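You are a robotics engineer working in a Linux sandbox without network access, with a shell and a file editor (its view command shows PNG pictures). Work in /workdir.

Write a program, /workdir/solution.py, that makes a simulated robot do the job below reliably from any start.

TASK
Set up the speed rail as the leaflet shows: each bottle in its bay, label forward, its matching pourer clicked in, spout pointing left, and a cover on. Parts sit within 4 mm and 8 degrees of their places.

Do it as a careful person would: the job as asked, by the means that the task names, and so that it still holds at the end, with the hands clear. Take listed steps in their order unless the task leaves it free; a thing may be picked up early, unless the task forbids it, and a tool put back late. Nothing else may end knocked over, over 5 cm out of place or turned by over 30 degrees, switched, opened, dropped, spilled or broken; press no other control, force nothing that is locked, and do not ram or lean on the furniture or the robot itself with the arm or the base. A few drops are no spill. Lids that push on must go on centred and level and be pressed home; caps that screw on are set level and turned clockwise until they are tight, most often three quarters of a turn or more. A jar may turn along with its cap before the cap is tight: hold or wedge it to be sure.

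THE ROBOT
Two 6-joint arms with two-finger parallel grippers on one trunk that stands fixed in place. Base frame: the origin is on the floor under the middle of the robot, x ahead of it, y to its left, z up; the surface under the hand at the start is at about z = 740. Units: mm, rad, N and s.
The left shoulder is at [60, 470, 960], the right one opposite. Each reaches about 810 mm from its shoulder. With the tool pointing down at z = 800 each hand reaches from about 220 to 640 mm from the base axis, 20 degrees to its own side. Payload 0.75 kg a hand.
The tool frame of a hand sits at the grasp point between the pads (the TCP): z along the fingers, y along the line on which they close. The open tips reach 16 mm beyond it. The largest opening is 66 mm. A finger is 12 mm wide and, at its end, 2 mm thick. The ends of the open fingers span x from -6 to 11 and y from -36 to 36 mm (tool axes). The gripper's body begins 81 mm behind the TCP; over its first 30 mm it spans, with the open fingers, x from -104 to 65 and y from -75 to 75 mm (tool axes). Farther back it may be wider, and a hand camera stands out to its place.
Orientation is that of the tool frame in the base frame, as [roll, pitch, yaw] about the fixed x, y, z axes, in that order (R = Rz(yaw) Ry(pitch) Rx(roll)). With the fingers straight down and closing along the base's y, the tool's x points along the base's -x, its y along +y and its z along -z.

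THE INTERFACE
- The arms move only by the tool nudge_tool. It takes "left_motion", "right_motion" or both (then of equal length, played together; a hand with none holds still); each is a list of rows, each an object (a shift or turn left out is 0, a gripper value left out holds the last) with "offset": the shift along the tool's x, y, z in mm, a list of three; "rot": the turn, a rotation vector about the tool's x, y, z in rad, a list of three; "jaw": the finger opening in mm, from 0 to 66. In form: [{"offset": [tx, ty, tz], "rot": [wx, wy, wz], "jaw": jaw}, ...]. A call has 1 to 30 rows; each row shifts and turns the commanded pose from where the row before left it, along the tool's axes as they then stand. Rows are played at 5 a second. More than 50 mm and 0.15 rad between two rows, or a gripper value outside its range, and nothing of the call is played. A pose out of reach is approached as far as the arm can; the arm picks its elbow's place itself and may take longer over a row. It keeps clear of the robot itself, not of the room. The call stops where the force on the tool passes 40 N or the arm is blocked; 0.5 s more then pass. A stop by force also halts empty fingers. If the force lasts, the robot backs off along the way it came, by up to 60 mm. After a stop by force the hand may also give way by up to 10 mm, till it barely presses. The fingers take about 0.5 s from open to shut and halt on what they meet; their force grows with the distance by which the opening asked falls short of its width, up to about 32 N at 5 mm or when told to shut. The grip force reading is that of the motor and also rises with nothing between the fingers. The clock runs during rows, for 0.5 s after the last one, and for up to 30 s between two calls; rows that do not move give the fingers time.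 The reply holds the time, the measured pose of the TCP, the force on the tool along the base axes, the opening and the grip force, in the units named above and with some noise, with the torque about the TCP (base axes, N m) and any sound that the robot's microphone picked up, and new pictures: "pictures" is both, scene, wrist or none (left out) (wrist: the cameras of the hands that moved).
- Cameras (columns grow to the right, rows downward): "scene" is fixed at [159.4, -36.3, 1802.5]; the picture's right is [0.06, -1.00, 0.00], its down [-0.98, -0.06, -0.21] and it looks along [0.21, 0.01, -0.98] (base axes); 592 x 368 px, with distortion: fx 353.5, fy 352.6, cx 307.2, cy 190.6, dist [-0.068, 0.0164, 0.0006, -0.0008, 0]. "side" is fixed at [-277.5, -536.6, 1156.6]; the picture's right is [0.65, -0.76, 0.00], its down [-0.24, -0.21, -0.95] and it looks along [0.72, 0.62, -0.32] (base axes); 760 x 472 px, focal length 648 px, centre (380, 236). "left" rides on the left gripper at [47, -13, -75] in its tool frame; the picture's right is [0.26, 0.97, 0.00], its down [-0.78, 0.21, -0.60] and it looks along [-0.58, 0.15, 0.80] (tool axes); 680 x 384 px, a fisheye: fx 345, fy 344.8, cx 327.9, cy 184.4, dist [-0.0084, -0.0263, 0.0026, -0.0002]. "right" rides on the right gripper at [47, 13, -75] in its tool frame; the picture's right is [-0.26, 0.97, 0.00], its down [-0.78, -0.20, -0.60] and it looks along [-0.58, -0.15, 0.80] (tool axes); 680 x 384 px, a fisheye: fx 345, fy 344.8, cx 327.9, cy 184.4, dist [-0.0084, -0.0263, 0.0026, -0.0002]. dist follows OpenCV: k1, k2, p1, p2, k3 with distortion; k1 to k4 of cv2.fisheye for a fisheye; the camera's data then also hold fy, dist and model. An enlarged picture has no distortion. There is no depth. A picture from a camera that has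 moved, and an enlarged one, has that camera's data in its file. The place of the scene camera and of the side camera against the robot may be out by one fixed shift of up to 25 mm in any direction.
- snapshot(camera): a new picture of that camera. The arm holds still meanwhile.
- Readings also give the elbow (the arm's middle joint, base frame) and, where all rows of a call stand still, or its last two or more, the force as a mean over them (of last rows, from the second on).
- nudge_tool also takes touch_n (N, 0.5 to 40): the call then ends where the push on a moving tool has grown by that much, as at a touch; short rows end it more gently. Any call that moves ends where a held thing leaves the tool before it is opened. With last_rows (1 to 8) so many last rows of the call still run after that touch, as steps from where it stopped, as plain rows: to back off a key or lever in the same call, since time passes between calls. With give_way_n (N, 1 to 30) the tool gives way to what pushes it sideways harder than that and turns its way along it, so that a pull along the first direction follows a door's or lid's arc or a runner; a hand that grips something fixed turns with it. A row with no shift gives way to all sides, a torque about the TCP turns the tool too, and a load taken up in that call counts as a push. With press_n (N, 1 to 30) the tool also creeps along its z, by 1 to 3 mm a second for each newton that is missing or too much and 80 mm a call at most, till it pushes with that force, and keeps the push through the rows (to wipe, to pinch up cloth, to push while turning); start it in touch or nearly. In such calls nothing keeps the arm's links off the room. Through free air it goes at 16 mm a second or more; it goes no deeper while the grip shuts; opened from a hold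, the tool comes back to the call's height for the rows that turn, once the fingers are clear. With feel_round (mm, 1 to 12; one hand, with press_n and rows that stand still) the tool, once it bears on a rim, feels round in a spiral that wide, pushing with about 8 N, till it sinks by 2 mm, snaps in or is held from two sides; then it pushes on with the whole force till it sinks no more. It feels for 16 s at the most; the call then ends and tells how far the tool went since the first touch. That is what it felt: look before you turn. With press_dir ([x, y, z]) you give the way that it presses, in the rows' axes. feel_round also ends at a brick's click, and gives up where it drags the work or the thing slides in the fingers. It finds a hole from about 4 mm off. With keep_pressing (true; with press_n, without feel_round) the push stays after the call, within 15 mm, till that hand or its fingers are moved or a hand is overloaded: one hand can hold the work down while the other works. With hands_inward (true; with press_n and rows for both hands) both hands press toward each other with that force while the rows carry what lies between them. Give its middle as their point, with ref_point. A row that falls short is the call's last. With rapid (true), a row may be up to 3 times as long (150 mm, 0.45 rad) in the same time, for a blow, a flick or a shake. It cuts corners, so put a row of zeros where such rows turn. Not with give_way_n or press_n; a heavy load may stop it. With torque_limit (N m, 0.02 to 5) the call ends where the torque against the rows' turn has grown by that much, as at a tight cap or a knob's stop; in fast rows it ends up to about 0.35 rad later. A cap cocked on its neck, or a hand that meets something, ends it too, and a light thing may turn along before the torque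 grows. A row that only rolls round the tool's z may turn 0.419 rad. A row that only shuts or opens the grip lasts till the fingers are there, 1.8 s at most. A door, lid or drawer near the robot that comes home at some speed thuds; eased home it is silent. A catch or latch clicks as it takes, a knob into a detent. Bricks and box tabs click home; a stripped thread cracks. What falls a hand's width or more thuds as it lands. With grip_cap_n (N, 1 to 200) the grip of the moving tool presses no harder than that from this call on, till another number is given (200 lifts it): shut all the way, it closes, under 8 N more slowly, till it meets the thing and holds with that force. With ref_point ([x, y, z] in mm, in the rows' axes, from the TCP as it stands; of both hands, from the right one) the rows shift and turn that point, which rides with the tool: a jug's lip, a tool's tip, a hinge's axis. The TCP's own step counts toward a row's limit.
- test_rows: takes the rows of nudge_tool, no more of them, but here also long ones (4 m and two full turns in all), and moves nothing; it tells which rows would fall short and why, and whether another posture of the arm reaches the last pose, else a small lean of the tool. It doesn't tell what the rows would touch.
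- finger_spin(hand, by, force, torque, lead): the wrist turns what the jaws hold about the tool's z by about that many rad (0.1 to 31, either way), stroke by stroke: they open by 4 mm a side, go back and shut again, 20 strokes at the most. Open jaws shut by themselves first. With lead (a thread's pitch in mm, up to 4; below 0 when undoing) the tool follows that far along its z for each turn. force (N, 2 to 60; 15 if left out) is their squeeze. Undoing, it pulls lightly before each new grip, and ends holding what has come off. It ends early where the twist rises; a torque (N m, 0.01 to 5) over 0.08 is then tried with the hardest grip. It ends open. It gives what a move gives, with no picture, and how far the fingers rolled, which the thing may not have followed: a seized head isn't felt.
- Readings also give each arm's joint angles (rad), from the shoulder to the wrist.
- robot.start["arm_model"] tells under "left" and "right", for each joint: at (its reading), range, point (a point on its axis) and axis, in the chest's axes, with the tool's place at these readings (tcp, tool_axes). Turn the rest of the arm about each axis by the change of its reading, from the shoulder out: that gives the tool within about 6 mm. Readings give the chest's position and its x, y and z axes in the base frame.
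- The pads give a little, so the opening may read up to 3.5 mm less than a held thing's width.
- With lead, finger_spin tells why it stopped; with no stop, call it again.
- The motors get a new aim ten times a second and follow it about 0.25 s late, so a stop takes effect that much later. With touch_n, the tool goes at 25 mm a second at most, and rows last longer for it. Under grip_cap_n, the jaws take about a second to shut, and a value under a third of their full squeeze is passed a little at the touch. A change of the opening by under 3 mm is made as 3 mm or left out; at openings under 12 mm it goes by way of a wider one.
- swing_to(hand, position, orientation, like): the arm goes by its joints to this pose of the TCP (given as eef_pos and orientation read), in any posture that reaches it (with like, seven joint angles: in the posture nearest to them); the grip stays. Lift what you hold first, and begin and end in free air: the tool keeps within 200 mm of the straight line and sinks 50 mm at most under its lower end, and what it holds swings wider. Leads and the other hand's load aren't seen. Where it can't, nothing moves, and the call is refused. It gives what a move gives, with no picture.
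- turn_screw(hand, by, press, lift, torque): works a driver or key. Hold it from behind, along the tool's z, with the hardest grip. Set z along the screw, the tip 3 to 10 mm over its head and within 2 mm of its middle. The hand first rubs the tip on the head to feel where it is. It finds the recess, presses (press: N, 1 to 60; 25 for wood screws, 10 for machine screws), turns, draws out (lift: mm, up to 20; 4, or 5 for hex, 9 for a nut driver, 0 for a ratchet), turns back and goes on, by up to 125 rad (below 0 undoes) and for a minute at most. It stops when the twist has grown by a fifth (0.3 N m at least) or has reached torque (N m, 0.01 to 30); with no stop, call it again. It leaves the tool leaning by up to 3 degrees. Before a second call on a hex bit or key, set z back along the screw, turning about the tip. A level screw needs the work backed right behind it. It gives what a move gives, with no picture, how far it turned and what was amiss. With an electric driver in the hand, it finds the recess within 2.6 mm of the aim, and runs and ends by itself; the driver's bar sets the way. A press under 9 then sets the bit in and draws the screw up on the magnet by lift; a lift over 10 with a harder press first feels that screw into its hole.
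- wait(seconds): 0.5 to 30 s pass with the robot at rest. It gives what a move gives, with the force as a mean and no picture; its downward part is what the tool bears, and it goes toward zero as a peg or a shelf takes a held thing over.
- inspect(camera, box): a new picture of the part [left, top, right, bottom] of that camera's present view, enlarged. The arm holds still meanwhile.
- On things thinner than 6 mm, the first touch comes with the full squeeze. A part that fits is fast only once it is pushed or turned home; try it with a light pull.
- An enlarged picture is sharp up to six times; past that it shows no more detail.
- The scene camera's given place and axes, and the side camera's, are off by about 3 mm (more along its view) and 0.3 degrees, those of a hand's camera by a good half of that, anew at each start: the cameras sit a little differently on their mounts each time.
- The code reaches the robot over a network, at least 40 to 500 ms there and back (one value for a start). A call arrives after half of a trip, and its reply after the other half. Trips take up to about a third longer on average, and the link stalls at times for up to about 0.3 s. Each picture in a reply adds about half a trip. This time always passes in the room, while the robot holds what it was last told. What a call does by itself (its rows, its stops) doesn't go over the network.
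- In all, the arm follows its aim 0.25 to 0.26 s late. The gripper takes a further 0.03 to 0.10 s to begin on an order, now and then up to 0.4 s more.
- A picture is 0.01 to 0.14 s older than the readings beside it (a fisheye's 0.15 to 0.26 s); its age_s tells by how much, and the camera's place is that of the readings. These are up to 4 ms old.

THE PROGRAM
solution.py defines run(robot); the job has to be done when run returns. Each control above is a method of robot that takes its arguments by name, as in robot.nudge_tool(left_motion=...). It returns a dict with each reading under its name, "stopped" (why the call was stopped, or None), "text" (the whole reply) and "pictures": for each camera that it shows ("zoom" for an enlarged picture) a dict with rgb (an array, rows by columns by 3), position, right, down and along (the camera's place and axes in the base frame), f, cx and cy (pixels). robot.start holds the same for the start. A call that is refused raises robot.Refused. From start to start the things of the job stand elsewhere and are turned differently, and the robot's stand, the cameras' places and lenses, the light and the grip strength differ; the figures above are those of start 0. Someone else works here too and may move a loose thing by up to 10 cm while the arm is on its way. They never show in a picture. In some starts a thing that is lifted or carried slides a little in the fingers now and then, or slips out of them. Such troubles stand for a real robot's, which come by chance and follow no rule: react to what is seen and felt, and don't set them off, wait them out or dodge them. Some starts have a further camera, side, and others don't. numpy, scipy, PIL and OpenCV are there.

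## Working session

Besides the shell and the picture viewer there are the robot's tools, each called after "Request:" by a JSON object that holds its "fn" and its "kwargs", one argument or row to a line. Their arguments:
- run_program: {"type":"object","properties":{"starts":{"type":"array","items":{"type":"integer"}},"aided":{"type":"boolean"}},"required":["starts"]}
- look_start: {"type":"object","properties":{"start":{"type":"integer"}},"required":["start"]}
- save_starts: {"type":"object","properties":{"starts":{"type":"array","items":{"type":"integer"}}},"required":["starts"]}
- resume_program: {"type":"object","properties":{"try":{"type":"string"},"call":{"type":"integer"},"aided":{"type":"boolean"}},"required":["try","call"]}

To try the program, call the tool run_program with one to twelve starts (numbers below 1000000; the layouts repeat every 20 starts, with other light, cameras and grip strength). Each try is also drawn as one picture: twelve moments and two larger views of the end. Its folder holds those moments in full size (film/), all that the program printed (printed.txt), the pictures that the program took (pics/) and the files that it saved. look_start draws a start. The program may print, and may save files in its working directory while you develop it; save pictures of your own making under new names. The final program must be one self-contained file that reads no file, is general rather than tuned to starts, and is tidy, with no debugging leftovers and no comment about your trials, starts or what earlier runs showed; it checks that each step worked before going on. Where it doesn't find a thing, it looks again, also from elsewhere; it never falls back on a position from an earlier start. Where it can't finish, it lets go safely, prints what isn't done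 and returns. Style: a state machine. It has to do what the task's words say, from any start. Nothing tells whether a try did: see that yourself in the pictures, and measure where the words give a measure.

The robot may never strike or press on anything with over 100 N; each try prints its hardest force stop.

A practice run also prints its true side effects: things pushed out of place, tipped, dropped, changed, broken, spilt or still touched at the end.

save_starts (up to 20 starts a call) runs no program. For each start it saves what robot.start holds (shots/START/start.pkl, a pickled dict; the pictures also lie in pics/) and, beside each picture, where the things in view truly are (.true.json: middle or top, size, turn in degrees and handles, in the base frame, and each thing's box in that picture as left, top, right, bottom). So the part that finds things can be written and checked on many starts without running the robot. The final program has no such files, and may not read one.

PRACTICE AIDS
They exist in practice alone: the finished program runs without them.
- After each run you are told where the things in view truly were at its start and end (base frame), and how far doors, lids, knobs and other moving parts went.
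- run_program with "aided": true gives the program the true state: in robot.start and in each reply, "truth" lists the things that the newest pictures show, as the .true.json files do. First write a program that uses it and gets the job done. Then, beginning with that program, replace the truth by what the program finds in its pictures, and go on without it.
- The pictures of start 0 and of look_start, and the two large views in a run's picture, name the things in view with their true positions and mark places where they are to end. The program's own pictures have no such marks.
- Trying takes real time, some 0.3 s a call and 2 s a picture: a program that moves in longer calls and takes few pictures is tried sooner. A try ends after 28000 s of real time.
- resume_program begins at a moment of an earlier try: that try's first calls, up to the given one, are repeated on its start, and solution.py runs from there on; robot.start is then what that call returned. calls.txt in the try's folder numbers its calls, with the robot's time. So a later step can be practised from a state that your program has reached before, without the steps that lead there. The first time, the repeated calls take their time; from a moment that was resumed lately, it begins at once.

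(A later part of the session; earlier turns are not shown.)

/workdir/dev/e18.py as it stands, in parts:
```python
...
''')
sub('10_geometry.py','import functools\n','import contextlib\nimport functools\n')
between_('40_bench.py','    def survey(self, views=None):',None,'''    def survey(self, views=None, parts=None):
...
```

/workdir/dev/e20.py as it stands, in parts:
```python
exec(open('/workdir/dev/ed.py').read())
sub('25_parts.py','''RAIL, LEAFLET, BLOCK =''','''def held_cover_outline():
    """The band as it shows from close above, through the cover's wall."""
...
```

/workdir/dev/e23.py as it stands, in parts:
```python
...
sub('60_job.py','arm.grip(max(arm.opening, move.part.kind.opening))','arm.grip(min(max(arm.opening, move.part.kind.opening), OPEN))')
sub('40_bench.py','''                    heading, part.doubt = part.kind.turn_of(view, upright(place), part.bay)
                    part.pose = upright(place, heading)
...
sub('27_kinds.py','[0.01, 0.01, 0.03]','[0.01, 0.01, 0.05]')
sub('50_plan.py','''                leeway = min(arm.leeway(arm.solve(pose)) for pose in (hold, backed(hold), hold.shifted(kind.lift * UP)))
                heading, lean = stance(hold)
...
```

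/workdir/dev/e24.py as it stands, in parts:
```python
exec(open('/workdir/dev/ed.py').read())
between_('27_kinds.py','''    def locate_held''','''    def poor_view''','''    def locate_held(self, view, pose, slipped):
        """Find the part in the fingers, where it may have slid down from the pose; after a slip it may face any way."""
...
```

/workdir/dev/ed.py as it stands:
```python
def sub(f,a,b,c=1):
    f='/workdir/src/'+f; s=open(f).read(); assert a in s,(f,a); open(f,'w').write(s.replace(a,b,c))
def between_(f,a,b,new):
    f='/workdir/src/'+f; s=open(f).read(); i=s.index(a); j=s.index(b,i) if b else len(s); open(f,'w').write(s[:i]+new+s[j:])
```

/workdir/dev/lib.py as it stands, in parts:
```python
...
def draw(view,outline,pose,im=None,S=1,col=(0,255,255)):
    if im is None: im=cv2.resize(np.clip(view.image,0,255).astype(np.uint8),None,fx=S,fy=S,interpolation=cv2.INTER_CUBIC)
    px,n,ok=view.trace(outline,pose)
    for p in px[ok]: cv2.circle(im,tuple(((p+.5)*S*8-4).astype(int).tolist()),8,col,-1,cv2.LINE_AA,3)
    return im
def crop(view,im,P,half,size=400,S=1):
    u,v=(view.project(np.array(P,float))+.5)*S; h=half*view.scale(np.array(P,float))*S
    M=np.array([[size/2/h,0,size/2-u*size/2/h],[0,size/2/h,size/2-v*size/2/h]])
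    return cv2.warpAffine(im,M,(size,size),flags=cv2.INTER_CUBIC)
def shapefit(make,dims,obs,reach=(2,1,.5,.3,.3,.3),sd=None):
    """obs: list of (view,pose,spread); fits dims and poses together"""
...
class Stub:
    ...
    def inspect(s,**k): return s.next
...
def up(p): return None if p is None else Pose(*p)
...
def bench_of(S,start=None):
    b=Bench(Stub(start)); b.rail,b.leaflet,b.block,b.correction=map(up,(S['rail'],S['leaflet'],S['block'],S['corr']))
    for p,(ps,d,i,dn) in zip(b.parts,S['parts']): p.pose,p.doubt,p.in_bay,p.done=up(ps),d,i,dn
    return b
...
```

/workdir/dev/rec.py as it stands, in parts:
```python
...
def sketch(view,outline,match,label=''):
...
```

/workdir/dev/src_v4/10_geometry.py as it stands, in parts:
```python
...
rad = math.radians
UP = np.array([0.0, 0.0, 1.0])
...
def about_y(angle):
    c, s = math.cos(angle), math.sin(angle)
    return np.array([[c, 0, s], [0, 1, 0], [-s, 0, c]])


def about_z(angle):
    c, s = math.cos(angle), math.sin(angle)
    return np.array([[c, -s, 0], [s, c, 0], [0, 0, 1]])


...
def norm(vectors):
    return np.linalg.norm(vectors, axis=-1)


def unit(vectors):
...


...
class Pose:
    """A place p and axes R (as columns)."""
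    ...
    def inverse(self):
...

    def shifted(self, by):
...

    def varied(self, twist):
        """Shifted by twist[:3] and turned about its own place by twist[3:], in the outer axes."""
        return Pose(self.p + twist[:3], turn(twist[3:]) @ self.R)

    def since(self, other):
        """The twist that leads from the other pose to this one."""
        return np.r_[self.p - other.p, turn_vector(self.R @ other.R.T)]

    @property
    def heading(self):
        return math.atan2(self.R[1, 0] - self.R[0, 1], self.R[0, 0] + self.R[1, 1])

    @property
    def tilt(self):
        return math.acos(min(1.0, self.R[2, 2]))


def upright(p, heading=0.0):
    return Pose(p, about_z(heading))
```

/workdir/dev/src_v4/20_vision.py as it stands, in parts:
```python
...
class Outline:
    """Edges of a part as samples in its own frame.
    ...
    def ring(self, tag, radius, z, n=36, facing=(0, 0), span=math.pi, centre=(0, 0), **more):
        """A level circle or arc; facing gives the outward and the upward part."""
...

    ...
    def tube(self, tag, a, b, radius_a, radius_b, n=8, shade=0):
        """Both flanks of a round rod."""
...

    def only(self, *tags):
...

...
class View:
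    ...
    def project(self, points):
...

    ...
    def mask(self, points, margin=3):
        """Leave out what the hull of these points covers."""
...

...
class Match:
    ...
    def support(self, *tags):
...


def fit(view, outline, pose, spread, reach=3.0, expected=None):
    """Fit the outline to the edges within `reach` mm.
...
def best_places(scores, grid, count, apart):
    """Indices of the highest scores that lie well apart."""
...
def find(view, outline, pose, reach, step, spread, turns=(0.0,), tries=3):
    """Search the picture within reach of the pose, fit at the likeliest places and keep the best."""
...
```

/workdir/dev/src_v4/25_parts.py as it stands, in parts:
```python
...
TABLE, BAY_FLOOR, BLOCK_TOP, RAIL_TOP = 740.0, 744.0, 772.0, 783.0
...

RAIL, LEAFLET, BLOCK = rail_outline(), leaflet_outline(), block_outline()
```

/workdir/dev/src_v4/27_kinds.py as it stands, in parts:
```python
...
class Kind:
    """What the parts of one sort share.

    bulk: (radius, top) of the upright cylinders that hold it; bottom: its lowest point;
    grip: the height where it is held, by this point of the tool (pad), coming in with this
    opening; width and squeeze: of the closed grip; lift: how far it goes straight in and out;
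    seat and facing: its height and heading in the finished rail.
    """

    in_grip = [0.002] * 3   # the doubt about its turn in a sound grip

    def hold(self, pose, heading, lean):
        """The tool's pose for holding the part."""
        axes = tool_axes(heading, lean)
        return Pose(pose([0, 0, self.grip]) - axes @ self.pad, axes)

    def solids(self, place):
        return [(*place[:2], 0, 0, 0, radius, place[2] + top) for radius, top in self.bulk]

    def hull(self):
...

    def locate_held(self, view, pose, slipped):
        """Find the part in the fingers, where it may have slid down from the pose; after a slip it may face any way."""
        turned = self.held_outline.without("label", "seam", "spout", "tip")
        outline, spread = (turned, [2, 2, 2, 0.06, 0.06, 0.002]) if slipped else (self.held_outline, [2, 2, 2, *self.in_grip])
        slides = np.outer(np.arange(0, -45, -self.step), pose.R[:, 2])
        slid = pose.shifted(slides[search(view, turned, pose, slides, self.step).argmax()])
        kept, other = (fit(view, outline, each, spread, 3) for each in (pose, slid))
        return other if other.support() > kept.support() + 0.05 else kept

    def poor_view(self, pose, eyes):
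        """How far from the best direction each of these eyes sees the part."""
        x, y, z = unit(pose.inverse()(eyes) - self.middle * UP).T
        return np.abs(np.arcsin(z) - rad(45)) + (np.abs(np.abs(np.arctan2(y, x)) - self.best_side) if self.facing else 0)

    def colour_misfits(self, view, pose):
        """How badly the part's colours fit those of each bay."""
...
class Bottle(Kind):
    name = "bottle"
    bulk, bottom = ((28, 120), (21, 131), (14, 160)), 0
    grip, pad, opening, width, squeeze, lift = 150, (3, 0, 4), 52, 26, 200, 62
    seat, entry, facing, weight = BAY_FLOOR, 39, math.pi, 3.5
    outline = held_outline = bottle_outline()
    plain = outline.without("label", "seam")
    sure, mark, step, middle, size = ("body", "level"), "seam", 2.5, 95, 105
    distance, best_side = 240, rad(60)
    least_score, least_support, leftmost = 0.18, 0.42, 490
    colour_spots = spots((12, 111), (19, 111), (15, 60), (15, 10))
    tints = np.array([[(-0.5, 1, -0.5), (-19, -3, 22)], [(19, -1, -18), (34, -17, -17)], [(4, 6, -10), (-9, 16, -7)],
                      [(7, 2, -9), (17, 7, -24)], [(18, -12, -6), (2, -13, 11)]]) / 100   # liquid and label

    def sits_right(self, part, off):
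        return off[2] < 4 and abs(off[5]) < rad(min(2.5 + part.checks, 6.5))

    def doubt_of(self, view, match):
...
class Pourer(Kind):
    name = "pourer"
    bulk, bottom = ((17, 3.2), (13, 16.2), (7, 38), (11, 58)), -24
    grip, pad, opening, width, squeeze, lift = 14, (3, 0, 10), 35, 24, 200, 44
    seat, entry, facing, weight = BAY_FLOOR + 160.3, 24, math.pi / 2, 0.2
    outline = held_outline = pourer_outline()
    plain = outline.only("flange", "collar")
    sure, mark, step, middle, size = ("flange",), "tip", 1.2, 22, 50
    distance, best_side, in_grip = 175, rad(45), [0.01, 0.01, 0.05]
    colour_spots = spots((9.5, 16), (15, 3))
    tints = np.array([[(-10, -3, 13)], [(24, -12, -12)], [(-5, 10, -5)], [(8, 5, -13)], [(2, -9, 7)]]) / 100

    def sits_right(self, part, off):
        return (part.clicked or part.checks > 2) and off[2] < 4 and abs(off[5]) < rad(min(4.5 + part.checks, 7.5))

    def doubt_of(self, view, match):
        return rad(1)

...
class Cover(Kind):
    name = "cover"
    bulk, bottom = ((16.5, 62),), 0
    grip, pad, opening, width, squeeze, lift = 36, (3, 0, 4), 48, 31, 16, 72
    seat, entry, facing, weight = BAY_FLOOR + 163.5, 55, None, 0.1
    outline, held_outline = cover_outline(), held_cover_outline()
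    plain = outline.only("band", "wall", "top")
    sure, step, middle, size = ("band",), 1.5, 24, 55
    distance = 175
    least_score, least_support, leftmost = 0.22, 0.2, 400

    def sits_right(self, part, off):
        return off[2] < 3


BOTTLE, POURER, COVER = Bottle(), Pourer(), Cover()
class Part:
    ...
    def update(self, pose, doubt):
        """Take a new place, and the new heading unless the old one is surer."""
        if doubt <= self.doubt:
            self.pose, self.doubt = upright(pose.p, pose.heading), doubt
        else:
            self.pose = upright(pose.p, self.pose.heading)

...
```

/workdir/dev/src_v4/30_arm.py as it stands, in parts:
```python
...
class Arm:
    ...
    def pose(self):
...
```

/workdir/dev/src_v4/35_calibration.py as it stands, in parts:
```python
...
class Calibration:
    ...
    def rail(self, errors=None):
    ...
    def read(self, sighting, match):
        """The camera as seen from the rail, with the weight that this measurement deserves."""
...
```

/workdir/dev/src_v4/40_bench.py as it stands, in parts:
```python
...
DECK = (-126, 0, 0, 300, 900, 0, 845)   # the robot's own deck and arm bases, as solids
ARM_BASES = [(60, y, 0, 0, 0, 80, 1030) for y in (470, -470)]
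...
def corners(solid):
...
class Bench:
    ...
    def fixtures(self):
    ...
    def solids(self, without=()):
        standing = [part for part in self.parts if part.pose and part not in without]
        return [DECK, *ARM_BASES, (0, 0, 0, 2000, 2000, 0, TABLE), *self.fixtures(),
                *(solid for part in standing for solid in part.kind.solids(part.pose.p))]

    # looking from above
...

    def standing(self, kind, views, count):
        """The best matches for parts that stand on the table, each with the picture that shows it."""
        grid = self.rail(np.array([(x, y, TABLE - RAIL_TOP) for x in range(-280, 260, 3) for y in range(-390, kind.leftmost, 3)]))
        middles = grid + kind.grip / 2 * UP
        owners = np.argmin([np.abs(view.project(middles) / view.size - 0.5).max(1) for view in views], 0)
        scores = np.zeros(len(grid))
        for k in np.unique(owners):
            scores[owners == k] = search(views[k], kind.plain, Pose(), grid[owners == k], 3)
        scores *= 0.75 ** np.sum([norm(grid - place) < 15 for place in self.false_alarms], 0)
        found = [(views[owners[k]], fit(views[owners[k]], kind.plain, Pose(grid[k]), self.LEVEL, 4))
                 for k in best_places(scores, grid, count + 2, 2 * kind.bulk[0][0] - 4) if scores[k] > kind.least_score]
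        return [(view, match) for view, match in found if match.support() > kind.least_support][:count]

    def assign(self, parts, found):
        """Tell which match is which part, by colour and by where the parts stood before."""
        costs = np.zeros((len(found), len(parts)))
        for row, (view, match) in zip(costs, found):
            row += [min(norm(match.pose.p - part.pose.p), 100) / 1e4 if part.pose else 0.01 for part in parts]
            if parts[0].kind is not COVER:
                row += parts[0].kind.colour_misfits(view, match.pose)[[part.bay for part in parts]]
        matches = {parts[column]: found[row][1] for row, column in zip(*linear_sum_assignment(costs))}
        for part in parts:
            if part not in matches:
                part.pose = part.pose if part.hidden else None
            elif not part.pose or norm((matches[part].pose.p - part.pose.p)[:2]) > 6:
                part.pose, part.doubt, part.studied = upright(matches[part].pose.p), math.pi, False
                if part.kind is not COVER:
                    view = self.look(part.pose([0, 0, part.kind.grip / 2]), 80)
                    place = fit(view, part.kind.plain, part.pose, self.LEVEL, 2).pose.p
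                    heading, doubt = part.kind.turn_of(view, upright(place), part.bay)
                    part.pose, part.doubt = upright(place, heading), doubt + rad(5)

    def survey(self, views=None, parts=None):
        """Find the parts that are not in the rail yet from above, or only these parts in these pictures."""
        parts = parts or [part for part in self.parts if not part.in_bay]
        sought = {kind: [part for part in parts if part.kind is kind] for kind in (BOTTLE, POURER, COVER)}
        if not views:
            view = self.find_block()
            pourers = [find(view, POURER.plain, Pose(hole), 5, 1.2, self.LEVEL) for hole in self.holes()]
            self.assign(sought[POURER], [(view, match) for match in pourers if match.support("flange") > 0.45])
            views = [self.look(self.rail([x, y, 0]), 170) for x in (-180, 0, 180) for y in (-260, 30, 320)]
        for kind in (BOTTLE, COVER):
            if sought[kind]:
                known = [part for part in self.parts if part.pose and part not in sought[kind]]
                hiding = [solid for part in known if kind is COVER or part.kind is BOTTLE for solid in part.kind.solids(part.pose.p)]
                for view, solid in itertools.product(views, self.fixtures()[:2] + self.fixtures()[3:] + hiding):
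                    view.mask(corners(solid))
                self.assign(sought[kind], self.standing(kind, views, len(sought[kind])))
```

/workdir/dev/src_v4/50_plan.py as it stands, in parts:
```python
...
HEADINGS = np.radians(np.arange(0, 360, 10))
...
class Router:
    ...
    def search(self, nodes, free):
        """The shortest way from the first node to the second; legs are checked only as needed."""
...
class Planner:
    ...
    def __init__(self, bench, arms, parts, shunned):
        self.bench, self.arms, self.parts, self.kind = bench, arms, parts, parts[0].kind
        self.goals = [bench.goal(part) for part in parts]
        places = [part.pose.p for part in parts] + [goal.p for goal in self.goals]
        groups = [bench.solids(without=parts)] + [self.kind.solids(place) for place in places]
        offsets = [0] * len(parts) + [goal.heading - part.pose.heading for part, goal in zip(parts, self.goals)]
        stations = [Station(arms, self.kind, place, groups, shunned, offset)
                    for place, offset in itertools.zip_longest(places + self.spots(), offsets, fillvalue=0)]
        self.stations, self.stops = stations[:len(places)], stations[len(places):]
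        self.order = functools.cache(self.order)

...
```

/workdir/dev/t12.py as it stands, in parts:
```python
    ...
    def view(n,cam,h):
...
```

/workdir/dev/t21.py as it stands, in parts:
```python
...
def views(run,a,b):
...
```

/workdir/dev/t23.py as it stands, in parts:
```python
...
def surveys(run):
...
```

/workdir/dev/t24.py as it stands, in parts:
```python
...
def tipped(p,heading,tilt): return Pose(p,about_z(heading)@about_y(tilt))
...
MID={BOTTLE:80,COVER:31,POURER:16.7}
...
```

View /workdir/dev/a.png

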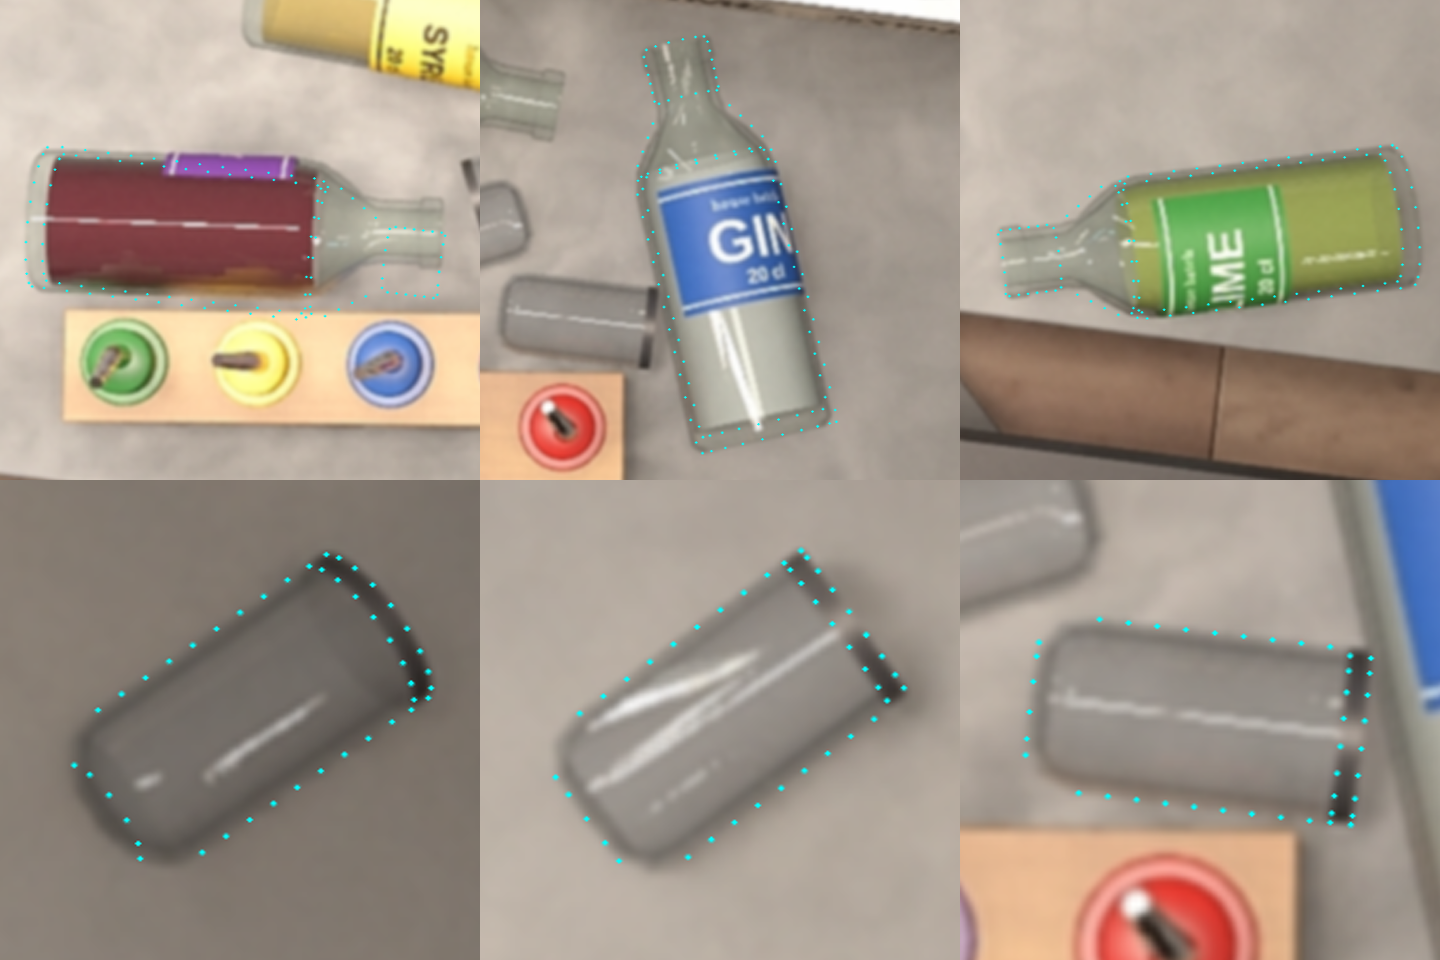

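```bash
cd /workdir; cat > dev/t26.py <<'EOF'
exec(open('/workdir/dev/t24.py').read().split("if __name__=='__main__':\n  ims")[0])
def mkb(r=28.1,z0=0.,rl=25.5,l0=6.,l1=111.5,rn=12.6,rp=14.,top=160.,s0=27.,s1=14.5):
    o=Outline()
    o.tube('glass',(0,0,5),(0,0,105),r,r,10).ring('foot',r-2,z0,16,facing=(1,0)).tube('drink',(0,0,8),(0,0,50),rl,rl,5)
    o.ring('l0',rl,l0,16,facing=(1,0)).ring('l1',rl,l1,16,facing=(1,0)).tube('sh',(0,0,114),(0,0,132),s0,s1,4).tube('neck',(0,0,138),(0,0,150),rn,rn,3).tube('lip',(0,0,153),(0,0,159),rp,rp,2).ring('top',rp,top,12,facing=(1,0))
    return o
def mkp(rs=8.7,z0=-25.,rf=17.,rc=12.8,zc=16.):
    o=Outline()
    o.tube('stem',(0,0,-22),(0,0,-6),rs,rs,6).ring('end',rs-1.5,z0,10,facing=(1,0)).ring('fl',rf,0,20,facing=(1,0)).ring('fl2',rf,3,20,facing=(1,0)).tube('col',(0,0,6),(0,0,15),rc,rc,3).ring('top',rc,zc,14,facing=(1,0)).tube('sp',(0,0,19),(0,0,34),4.4,4,4)
    return o
for kind,mk,runs in ((BOTTLE,mkb,('028_start0','028_start2','028_start3')),(POURER,mkp,('029_start4','029_start5','029_start6'))):
    obs=[]; O=mk()
    for run in runs:
        R,out=surveys(run); big,S,T=out[-1]; V=[R.view(n,up(S['corr'])) for n in big]
        for t in T:
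            if kind.name in t['name'] and t['tilt']>60 and 700<t['centre'][2]<770 and 'block' not in t['name']:
                P=np.array(t['centre'],float); v=min(V,key=lambda v:np.abs(v.project(P)/v.size-.5).max()); sp=[10,10,.5,.003,.003,.2]
                m=max((find(v,O,tipped(P,a,rad(t['tilt']))@Pose(-MID[kind]*UP),8,2,sp,tries=1) for a in np.radians(range(0,360,6))),key=lambda m:m.met.sum())
                print(t['name'],round(m.support(),2),m.pose([0,0,MID[kind]])-P,m.pose.p[2]); obs.append((v,m.pose,sp))
    import inspect; dims={k:p.default for k,p in inspect.signature(mk).parameters.items()}
    d,poses,mets=shapefit(mk,dims,obs,sd=dict(z0=.01) if kind is BOTTLE else dict(zc=.01)); print(d); print({k:round(np.mean([m.get(k,0) for m in mets]),2) for k in mets[0]})
EOF
python dev/t26.py
```

```text
gin batch bottle 0.46 [5.74 3.67 0.02] 767.3885687585073
lime batch bottle 0.51 [ 5.55  3.78 -0.04] 765.9524738792335
syrup batch bottle 0.36 [ 1.    3.73 -0.02] 767.3073163318746
berry batch bottle 0.64 [2.8  1.69 0.22] 767.5223912608027
gin batch bottle 0.52 [ 1.22 -5.01  0.2 ] 767.5025276716163
rum batch bottle 0.63 [ 3.95 -4.92  0.04] 767.9865395015967
lime batch bottle 0.54 [ 0.28 -4.07  0.11] 766.0688798713439
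syrup batch bottle 0.57 [ 2.93 -5.28  0.07] 768.0599318433309
berry batch bottle 0.61 [ 2.27 -3.8   0.03] 767.3691624252152
rum batch bottle 0.47 [ 4.26 -6.69  0.01] 765.9803777839858
lime batch bottle 0.31 [-3.62 -7.82 -0.02] 765.9684814660172
syrup batch bottle 0.52 [ 7.02 -8.36  0.09] 767.4560927603147
berry batch bottle 0.57 [ 1.69 -6.09  0.01] 767.3524119199942
{'r': 28.25, 'z0': -0.0, 'rl': 25.22, 'l0': 8.19, 'l1': 111.57, 'rn': 12.93, 'rp': 14.3, 'top': 160.72, 's0': 27.44, 's1': 12.12}
{'glass': np.float64(0.72), 'foot': np.float64(0.65), 'drink': np.float64(0.48), 'l0': np.float64(0.72), 'l1': np.float64(0.48), 'sh': np.float64(0.19), 'neck': np.float64(0.79), 'lip': np.float64(0.79), 'top': np.float64(0.44)}
blue pourer 0.51 [ 3.41 -2.79 -0.04] 755.4269916619157
red pourer 0.63 [ 3.65 -3.25 -0.03] 757.4111078501102
green pourer 0.62 [ 3.73 -3.87 -0.02] 756.6911208130958
purple pourer 0.47 [ 2.41 -2.64  0.02] 756.7271280669285
green pourer 0.43 [2.98 1.33 0.02] 757.4568130801501
yellow pourer 0.68 [ 6.01  2.84 -0.04] 757.1207868839368
purple pourer 0.52 [ 6.46  1.61 -0.01] 756.7033479666779
blue pourer 0.62 [ 7.08 -4.74 -0.  ] 755.4677048084359
red pourer 0.61 [ 1.76 -3.76 -0.01] 755.4553892945928
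{'rs': 8.35, 'z0': -24.02, 'rf': 17.07, 'rc': 12.59, 'zc': 16.0}
{'stem': np.float64(0.56), 'end': np.float64(0.52), 'fl': np.float64(0.62), 'fl2': np.float64(0.51), 'col': np.float64(0.62), 'top': np.float64(0.62), 'sp': np.float64(0.45)}
```

```bash
cd /workdir; cat > dev/e25.py <<'EOF'
exec(open('/workdir/dev/ed.py').read())
sub('10_geometry.py','''    @property
    def tilt(self):
        return math.acos(min(1.0, self.R[2, 2]))


def upright(p, heading=0.0):
    return Pose(p, about_z(heading))
''','''    @property
    def tilt(self):
        return math.acos(min(1.0, self.R[2, 2]))

    @property
    def lies(self):
        return self.tilt > rad(45)


def upright(p, heading=0.0):
    return Pose(p, about_z(heading))


def tipped(p, heading, tilt):
    """With its top leaning towards the heading."""
    return Pose(p, about_z(heading) @ about_y(tilt))
''')
sub('25_parts.py','''RAIL, LEAFLET, BLOCK =''','''def side_outline(tubes, rings):
    """A round part on its side, from tubes (bottom, top and their radii) and rings (radius, z, shade)."""
    outline = Outline()
    for bottom, top, *radii in tubes:
        outline.tube("flank", bottom * UP, top * UP, *radii, round(1.3 * math.sqrt(top - bottom)))
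    for radius, z, shade in rings:
        outline.ring("flank", radius, z, 8 + round(radius / 2), facing=(1, 0), shade=shade)
    outline.tags = np.array(["right", "across", "left"])[1 + np.sign(outline.tangents[:, 2]).astype(int)]
    return outline


RAIL, LEAFLET, BLOCK =''')
sub('27_kinds.py','''    seat and facing: its height and heading in the finished rail.
''','''    seat and facing: its height and heading in the finished rail;
    rests: the ways it lies when it has fallen, as the height of its point `pivot` and its tilt.
''')
sub('27_kinds.py','''    def solids(self, place):
        return [(*place[:2], 0, 0, 0, radius, place[2] + top) for radius, top in self.bulk]
''','''    def solids(self, pose):
        if not pose.lies:
            return [(*pose.p[:2], 0, 0, 0, radius, pose.p[2] + top) for radius, top in self.bulk]
        ends = itertools.pairwise([self.bottom] + [top for _, top in self.bulk])
        return [(*pose((low + high) / 2 * UP)[:2], pose.heading, (high - low) / 2, radius, 0, pose([-radius, 0, (low + high) / 2])[2])
                for (radius, _), (low, high) in zip(self.bulk, ends)]
''')
sub('27_kinds.py','''    def locate_held(self''','''    def fit_lying(self, view, poses, reach):
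        """The best fit from any of these poses, or None if it leaves a side of the part unseen."""
        spread = [10, 10, 1, self.rocking, self.rocking, 0.2]
        match = max((fit(view, self.side, pose, spread, reach) for pose in poses), key=lambda match: match.met.sum())
        x, y, _ = match.pose.R[:, 2]
        match.pose = tipped(match.pose.p, math.atan2(y, x), match.pose.tilt)
        sketch(view, self.side, match, f"lying {self.name}")
        return match if min(map(match.support, ("left", "right", "across"))) > 0.3 else None

    def locate_lying(self, view, pose, reach):
        turns = np.radians([-6, 0, 6])
        match = self.fit_lying(view, [find(view, self.side, pose, reach, self.step, [10, 10, 1, 0.01, 0.01, 0.1], turns).pose], 2)
        return match and (match, 0.0)

    def locate_held(self''')
sub('27_kinds.py','''        """How far from the best direction each of these eyes sees the part."""
        x, y, z = unit(pose.inverse()(eyes) - self.middle * UP).T
''','''        """How far from the best direction each of these eyes sees the part."""
        x, y, z = unit(pose.inverse()(eyes) - self.middle * UP).T
        if pose.lies:
            return np.arccos(-x)
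''')
sub('27_kinds.py','''    distance, best_side = 240, rad(60)
''','''    side = side_outline([(5, 105, 28.2, 28.2), (10, 50, 25.2, 25.2), (138, 150, 12.9, 12.9), (153, 159, 14.3, 14.3)],
                        [(26.2, 0, 0), (25.2, 8.2, 0), (25.2, 111.5, 0), (14.3, 160.5, 0)])
    pivot, rests, rocking = 80, [(27, rad(90))], 0.02
    distance, best_side = 240, rad(60)
''')
sub('27_kinds.py','''    distance, best_side, in_grip = 175, rad(45), [0.01, 0.01, 0.05]
''','''    side = side_outline([(-22, -6, 8.4, 8.4), (6, 15, 12.6, 12.6), (19, 34, 4.4, 4)],
                        [(6.9, -24, 0), (17, 0, 0), (17, 3, 0), (12.6, 16, 0)])
    pivot, rests, rocking = 0, [(17, rad(109)), (15.5, rad(67))], 0.04
    distance, best_side, in_grip = 175, rad(45), [0.01, 0.01, 0.05]
    leftmost = 490
''')
sub('27_kinds.py','''    distance = 175
''','''    side = side_outline([(5, 54, 16.4, 16.4)], [(16.6, 0, 1), (16.6, 3.9, -1), (11, 62, 0)])
    pivot, rests, rocking = 31, [(16.6, rad(90))], 0.01
    distance = 175
''')
sub('27_kinds.py','''        if doubt <= self.doubt:
''','''        if pose.lies:
            self.pose = pose
        elif doubt <= self.doubt:
''')
# bench
sub('40_bench.py','''        standing = [part for part in self.parts if part.pose and part not in without]
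        return [DECK, *ARM_BASES, (0, 0, 0, 2000, 2000, 0, TABLE), *self.fixtures(),
                *(solid for part in standing for solid in part.kind.solids(part.pose.p))]
''','''        known = [part for part in self.parts if part.pose and part not in without]
        return [DECK, *ARM_BASES, (0, 0, 0, 2000, 2000, 0, TABLE), *self.fixtures(),
                *(solid for part in known for solid in part.kind.solids(part.pose))]
''')
between_('40_bench.py','    def standing(self','    def assign','''    def candidates(self, kind, views, outlines, poses, step, count):
        """The places on the table where all these outlines of a part match best in one of the poses.

        Each comes with its score, the picture that shows it and the poses there, the likeliest first.
        """
        grid = self.rail(np.array([(x, y, TABLE - RAIL_TOP) for x in range(-295, 260, step) for y in range(-420, kind.leftmost, step)]))
        middles = grid + poses[0]([0, 0, kind.grip / 2])[2] * UP
        owners = np.argmin([np.abs(view.project(middles) / view.size - 0.5).max(1) for view in views], 0)
        scores = np.zeros((len(poses), len(grid)))
        for k, (row, pose) in itertools.product(np.unique(owners), zip(scores, poses)):
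            each = [search(views[k], outline, pose, grid[owners == k], step) for outline in outlines]
            row[owners == k] = np.maximum(each, 0).prod(0) ** (1 / len(each))
        scores *= 0.75 ** np.sum([norm((grid - place)[:, :2]) < 15 for place in self.false_alarms], 0)
        return [(scores[:, k].max(), views[owners[k]], [poses[j].shifted(grid[k]) for j in np.argsort(-scores[:, k])])
                for k in best_places(scores.max(0), grid, count, 2 * kind.bulk[0][0] - 4)]

    def standing(self, kind, views, count):
        """The best matches for parts that stand on the table, each with the picture that shows it."""
        found = [(view, fit(view, kind.plain, poses[0], self.LEVEL, 4))
                 for score, view, poses in self.candidates(kind, views, [kind.plain], [Pose()], 3, count + 2) if score > kind.least_score]
        return [(view, match) for view, match in found if match.support() > kind.least_support][:count]

    def lying(self, kind, views, count):
        """The same for parts that have fallen over."""
        poses = [tipped(height * UP, heading, tilt) @ Pose(-kind.pivot * UP) for height, tilt in kind.rests for heading in HEADINGS]
        outlines = [kind.side.only(tag) for tag in ("left", "right", "across")]
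        found = [(view, kind.fit_lying(view, poses[:6], 6)) for _, view, poses in self.candidates(kind, views, outlines, poses, 4, count + 5)]
        return sorted((each for each in found if each[1]), key=lambda each: -each[1].support())[:count]

''')
sub('40_bench.py','for solid in part.kind.solids(part.pose.p)]','for solid in part.kind.solids(part.pose)]')
sub('50_plan.py','[self.kind.solids(place) for place in places]','[self.kind.solids(Pose(place)) for place in places]')
EOF
python dev/e25.py; cat > dev/t24.py <<'EOF'
exec(open('/workdir/dev/t23.py').read().split("if __name__")[0])
import time
MID={BOTTLE:80,COVER:31,POURER:16.7}
if __name__=='__main__':
  ims=[]
  for arg in sys.argv[1:]:
    run,names,*ix=arg.split(':'); R,out=surveys(run); big,S,T=out[int(ix[0]) if ix else -1]; b=bench_of(S)
    V=[R.view(n,up(S['corr'])) for n in big]
    for v in V:
        for s in b.fixtures()[:2]+b.fixtures()[3:]: v.mask(corners(s))
    for kind in (BOTTLE,POURER,COVER):
        if kind.name[0] not in names: continue
        L=[t for t in T if kind.name in t['name'] and 'block' not in t['name'] and t['tilt']>30 and t['centre'][2]>700]
        t0=time.time(); F=b.lying(kind,V,len(L)+2); print(run,kind.name,len(L),'lying; time %.0f'%(time.time()-t0))
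        for v,m in F:
            c=m.pose([0,0,MID[kind]]); d=min([c-t['centre'] for t in L],key=norm,default=np.full(3,99.))
            print('   sup %.2f'%(m.support()),' '.join(f'{t}{m.support(t):.2f}' for t in dict.fromkeys(m.tags.tolist())),c.round(),d.round() if norm(d)<25 else '-','tilt %.0f'%np.degrees(m.pose.tilt), kind.colour_misfits(v,m.pose).min().round(3) if kind.facing else '')
            ims.append(crop(v,draw(v,kind.side,m.pose),c,100 if kind is BOTTLE else 50,200)[...,::-1])
            if norm(d)<25:
                for s in kind.solids(m.pose):
                    for u in V: u.mask(corners(s))
  grid(ims,9)
EOF
(python dev/t24.py 028_start0:bc 028_start2:bc 028_start3:bc 027_start47:bc > /tmp/a.txt 2>&1; cp dev/a.png dev/b.png) & python dev/t24.py 029_start4:pc 029_start5:p 029_start6:p 029_start9:p 028_start1:b > /tmp/b.txt 2>&1; wait; cat /tmp/a.txt /tmp/b.txt
```

```text
028_start0 bottle 4 lying; time 17
   sup 0.85 left0.95 right0.57 across0.86 [ 547. -122.  768.] [5. 4. 2.] tilt 90 0.011
   sup 0.78 left0.89 right0.71 across0.75 [295. 113. 766.] [ 3.  2. -0.] tilt 91 0.01
   sup 0.57 left0.60 right0.68 across0.47 [ 645. -245.  765.] [ 7.  3. -1.] tilt 91 0.005
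   sup 0.40 left0.35 right0.51 across0.36 [355.  77. 769.] - tilt 89 0.001
028_start0 cover 4 lying; time 10
   sup 0.73 left0.87 right0.93 across0.60 [369. 197. 757.] [ 1.  4. -0.] tilt 90 
   sup 0.70 left0.68 right0.75 across0.69 [ 268. -185.  757.] [ 3.  1. -0.] tilt 90 
   sup 0.58 left0.70 right0.66 across0.51 [ 411. -231.  756.] [ 6.  2. -1.] tilt 90 
028_start2 bottle 5 lying; time 17
   sup 0.84 left0.89 right0.88 across0.76 [688. 197. 766.] [ 5. -4. -2.] tilt 91 0.013
   sup 0.82 left0.78 right0.97 across0.74 [332. 191. 767.] [ 2. -3.  1.] tilt 90 0.007
   sup 0.77 left0.95 right0.66 across0.72 [ 263. -192.  767.] [ 1. -5.  1.] tilt 90 0.011
   sup 0.72 left0.70 right0.92 across0.57 [427. 117. 768.] [ 3. -4. -0.] tilt 90 0.008
   sup 0.61 left0.66 right0.71 across0.48 [376. -33. 766.] [ 1. -5.  0.] tilt 90 0.008
028_start2 cover 5 lying; time 11
   sup 0.80 left0.98 right0.94 across0.66 [582. 286. 756.] [ 4. -3. -1.] tilt 90 
   sup 0.78 left0.81 right0.89 across0.71 [366.  73. 756.] [ 1. -3.  0.] tilt 90 
   sup 0.72 left0.85 right0.76 across0.66 [ 478. -338.  757.] [ 1. -6. -0.] tilt 90 
   sup 0.71 left0.85 right0.80 across0.60 [339.  19. 756.] [ 1. -5. -1.] tilt 90 
   sup 0.65 left0.61 right0.65 across0.67 [606.  74. 756.] [ 4. -4. -1.] tilt 90 
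028_start3 bottle 4 lying; time 17
   sup 0.80 left0.92 right0.88 across0.55 [337. 162. 766.] [ 3. -6. -0.] tilt 91 0.007
   sup 0.78 left0.85 right0.61 across0.86 [321. 371. 766.] [ 6. -5. -0.] tilt 90 0.007
   sup 0.70 right0.75 left0.85 across0.62 [584. 375. 765.] [ 8. -8. -1.] tilt 91 0.013
   sup 0.69 left0.83 right0.73 across0.52 [393. 183. 767.] - tilt 90 0.0
028_start3 cover 5 lying; time 11
   sup 0.71 left0.86 right0.97 across0.55 [338. -57. 757.] [ 1. -6. -0.] tilt 90 
   sup 0.67 left0.39 right0.85 across0.70 [ 683. -201.  756.] [  1. -12.  -1.] tilt 91 
   sup 0.66 left0.76 right0.76 across0.58 [251. -83. 756.] [ 0. -6. -1.] tilt 91 
   sup 0.66 left0.95 right0.46 across0.62 [ 335. -157.  757.] [-0. -8.  1.] tilt 90 
   sup 0.64 left0.72 right0.57 across0.64 [355. 242. 756.] [ 4. -7. -1.] tilt 90 
   sup 0.35 left0.30 right0.30 across0.39 [ 508. -226.  757.] - tilt 90 
027_start47 bottle 1 lying; time 17
   sup 0.64 left0.69 right0.53 across0.68 [247. -70. 768.] [6. 2. 2.] tilt 90 0.006
027_start47 cover 1 lying; time 10
029_start4 pourer 4 lying; time 26
   sup 0.62 left0.55 right0.59 across0.66 [431. 189. 752.] [ 4. -3. -0.] tilt 109 0.009
   sup 0.60 left0.67 right0.71 across0.52 [459. 227. 762.] [ 4. -3.  0.] tilt 66 0.011
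   sup 0.53 left0.45 right0.56 across0.55 [499.  88. 751.] [ 3. -4.  0.] tilt 110 0.008
   sup 0.52 left0.53 right0.57 across0.48 [338. -45. 761.] [ 4. -3. 10.] tilt 70 0.02
   sup 0.45 left0.65 right0.52 across0.37 [533.  57. 762.] - tilt 66 0.003
029_start4 cover 3 lying; time 11
   sup 0.67 left0.53 right0.85 across0.64 [ 547. -172.  756.] [ 2. -5. -1.] tilt 90 
   sup 0.61 left0.52 right0.32 across0.72 [318.  -3. 757.] - tilt 90 
   sup 0.54 left0.40 right0.57 across0.59 [435. 101. 756.] [ 3. -4. -1.] tilt 90 
   sup 0.53 left0.36 right0.53 across0.61 [408. -56. 757.] [ 2. -4. -0.] tilt 90 
029_start5 pourer 3 lying; time 27
   sup 0.70 left0.73 right0.61 across0.73 [334.  -8. 752.] [ 6.  3. -0.] tilt 108 0.023
   sup 0.58 left0.54 right0.57 across0.55 [ 590. -180.  751.] - tilt 109 0.013
   sup 0.48 left0.45 right0.46 across0.50 [567. -85. 762.] - tilt 66 0.011
   sup 0.43 left0.38 right0.60 across0.35 [449. -36. 752.] [ 4. -1.  1.] tilt 109 0.014
029_start6 pourer 2 lying; time 26
   sup 0.69 left0.60 right0.67 across0.75 [ 297. -118.  762.] [ 2. -4.  0.] tilt 66 0.02
   sup 0.48 left0.41 right0.31 across0.52 [506. 216. 762.] - tilt 66 0.005
029_start9 pourer 1 lying; time 26
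   sup 0.64 left0.71 right0.62 across0.61 [ 264. -202.  752.] [ 4. -2.  1.] tilt 109 0.025
028_start1 bottle 5 lying; time 16
   sup 0.75 left0.74 right0.98 across0.61 [373. 276. 766.] [-5. -1. -1.] tilt 91 0.007
   sup 0.66 left0.75 right0.84 across0.46 [382.  15. 769.] [-4. -2. -9.] tilt 89 0.017
   sup 0.60 left0.46 right0.83 across0.52 [704. 345. 764.] [-2. -1. -2.] tilt 92 0.002
   sup 0.51 left0.68 right0.46 across0.43 [ 407. -219.  766.] [-6. -4.  0.] tilt 91 0.012
   sup 0.40 left0.34 right0.57 across0.33 [ 577. -439.  766.] [-4.  2. -0.] tilt 91 0.009
```

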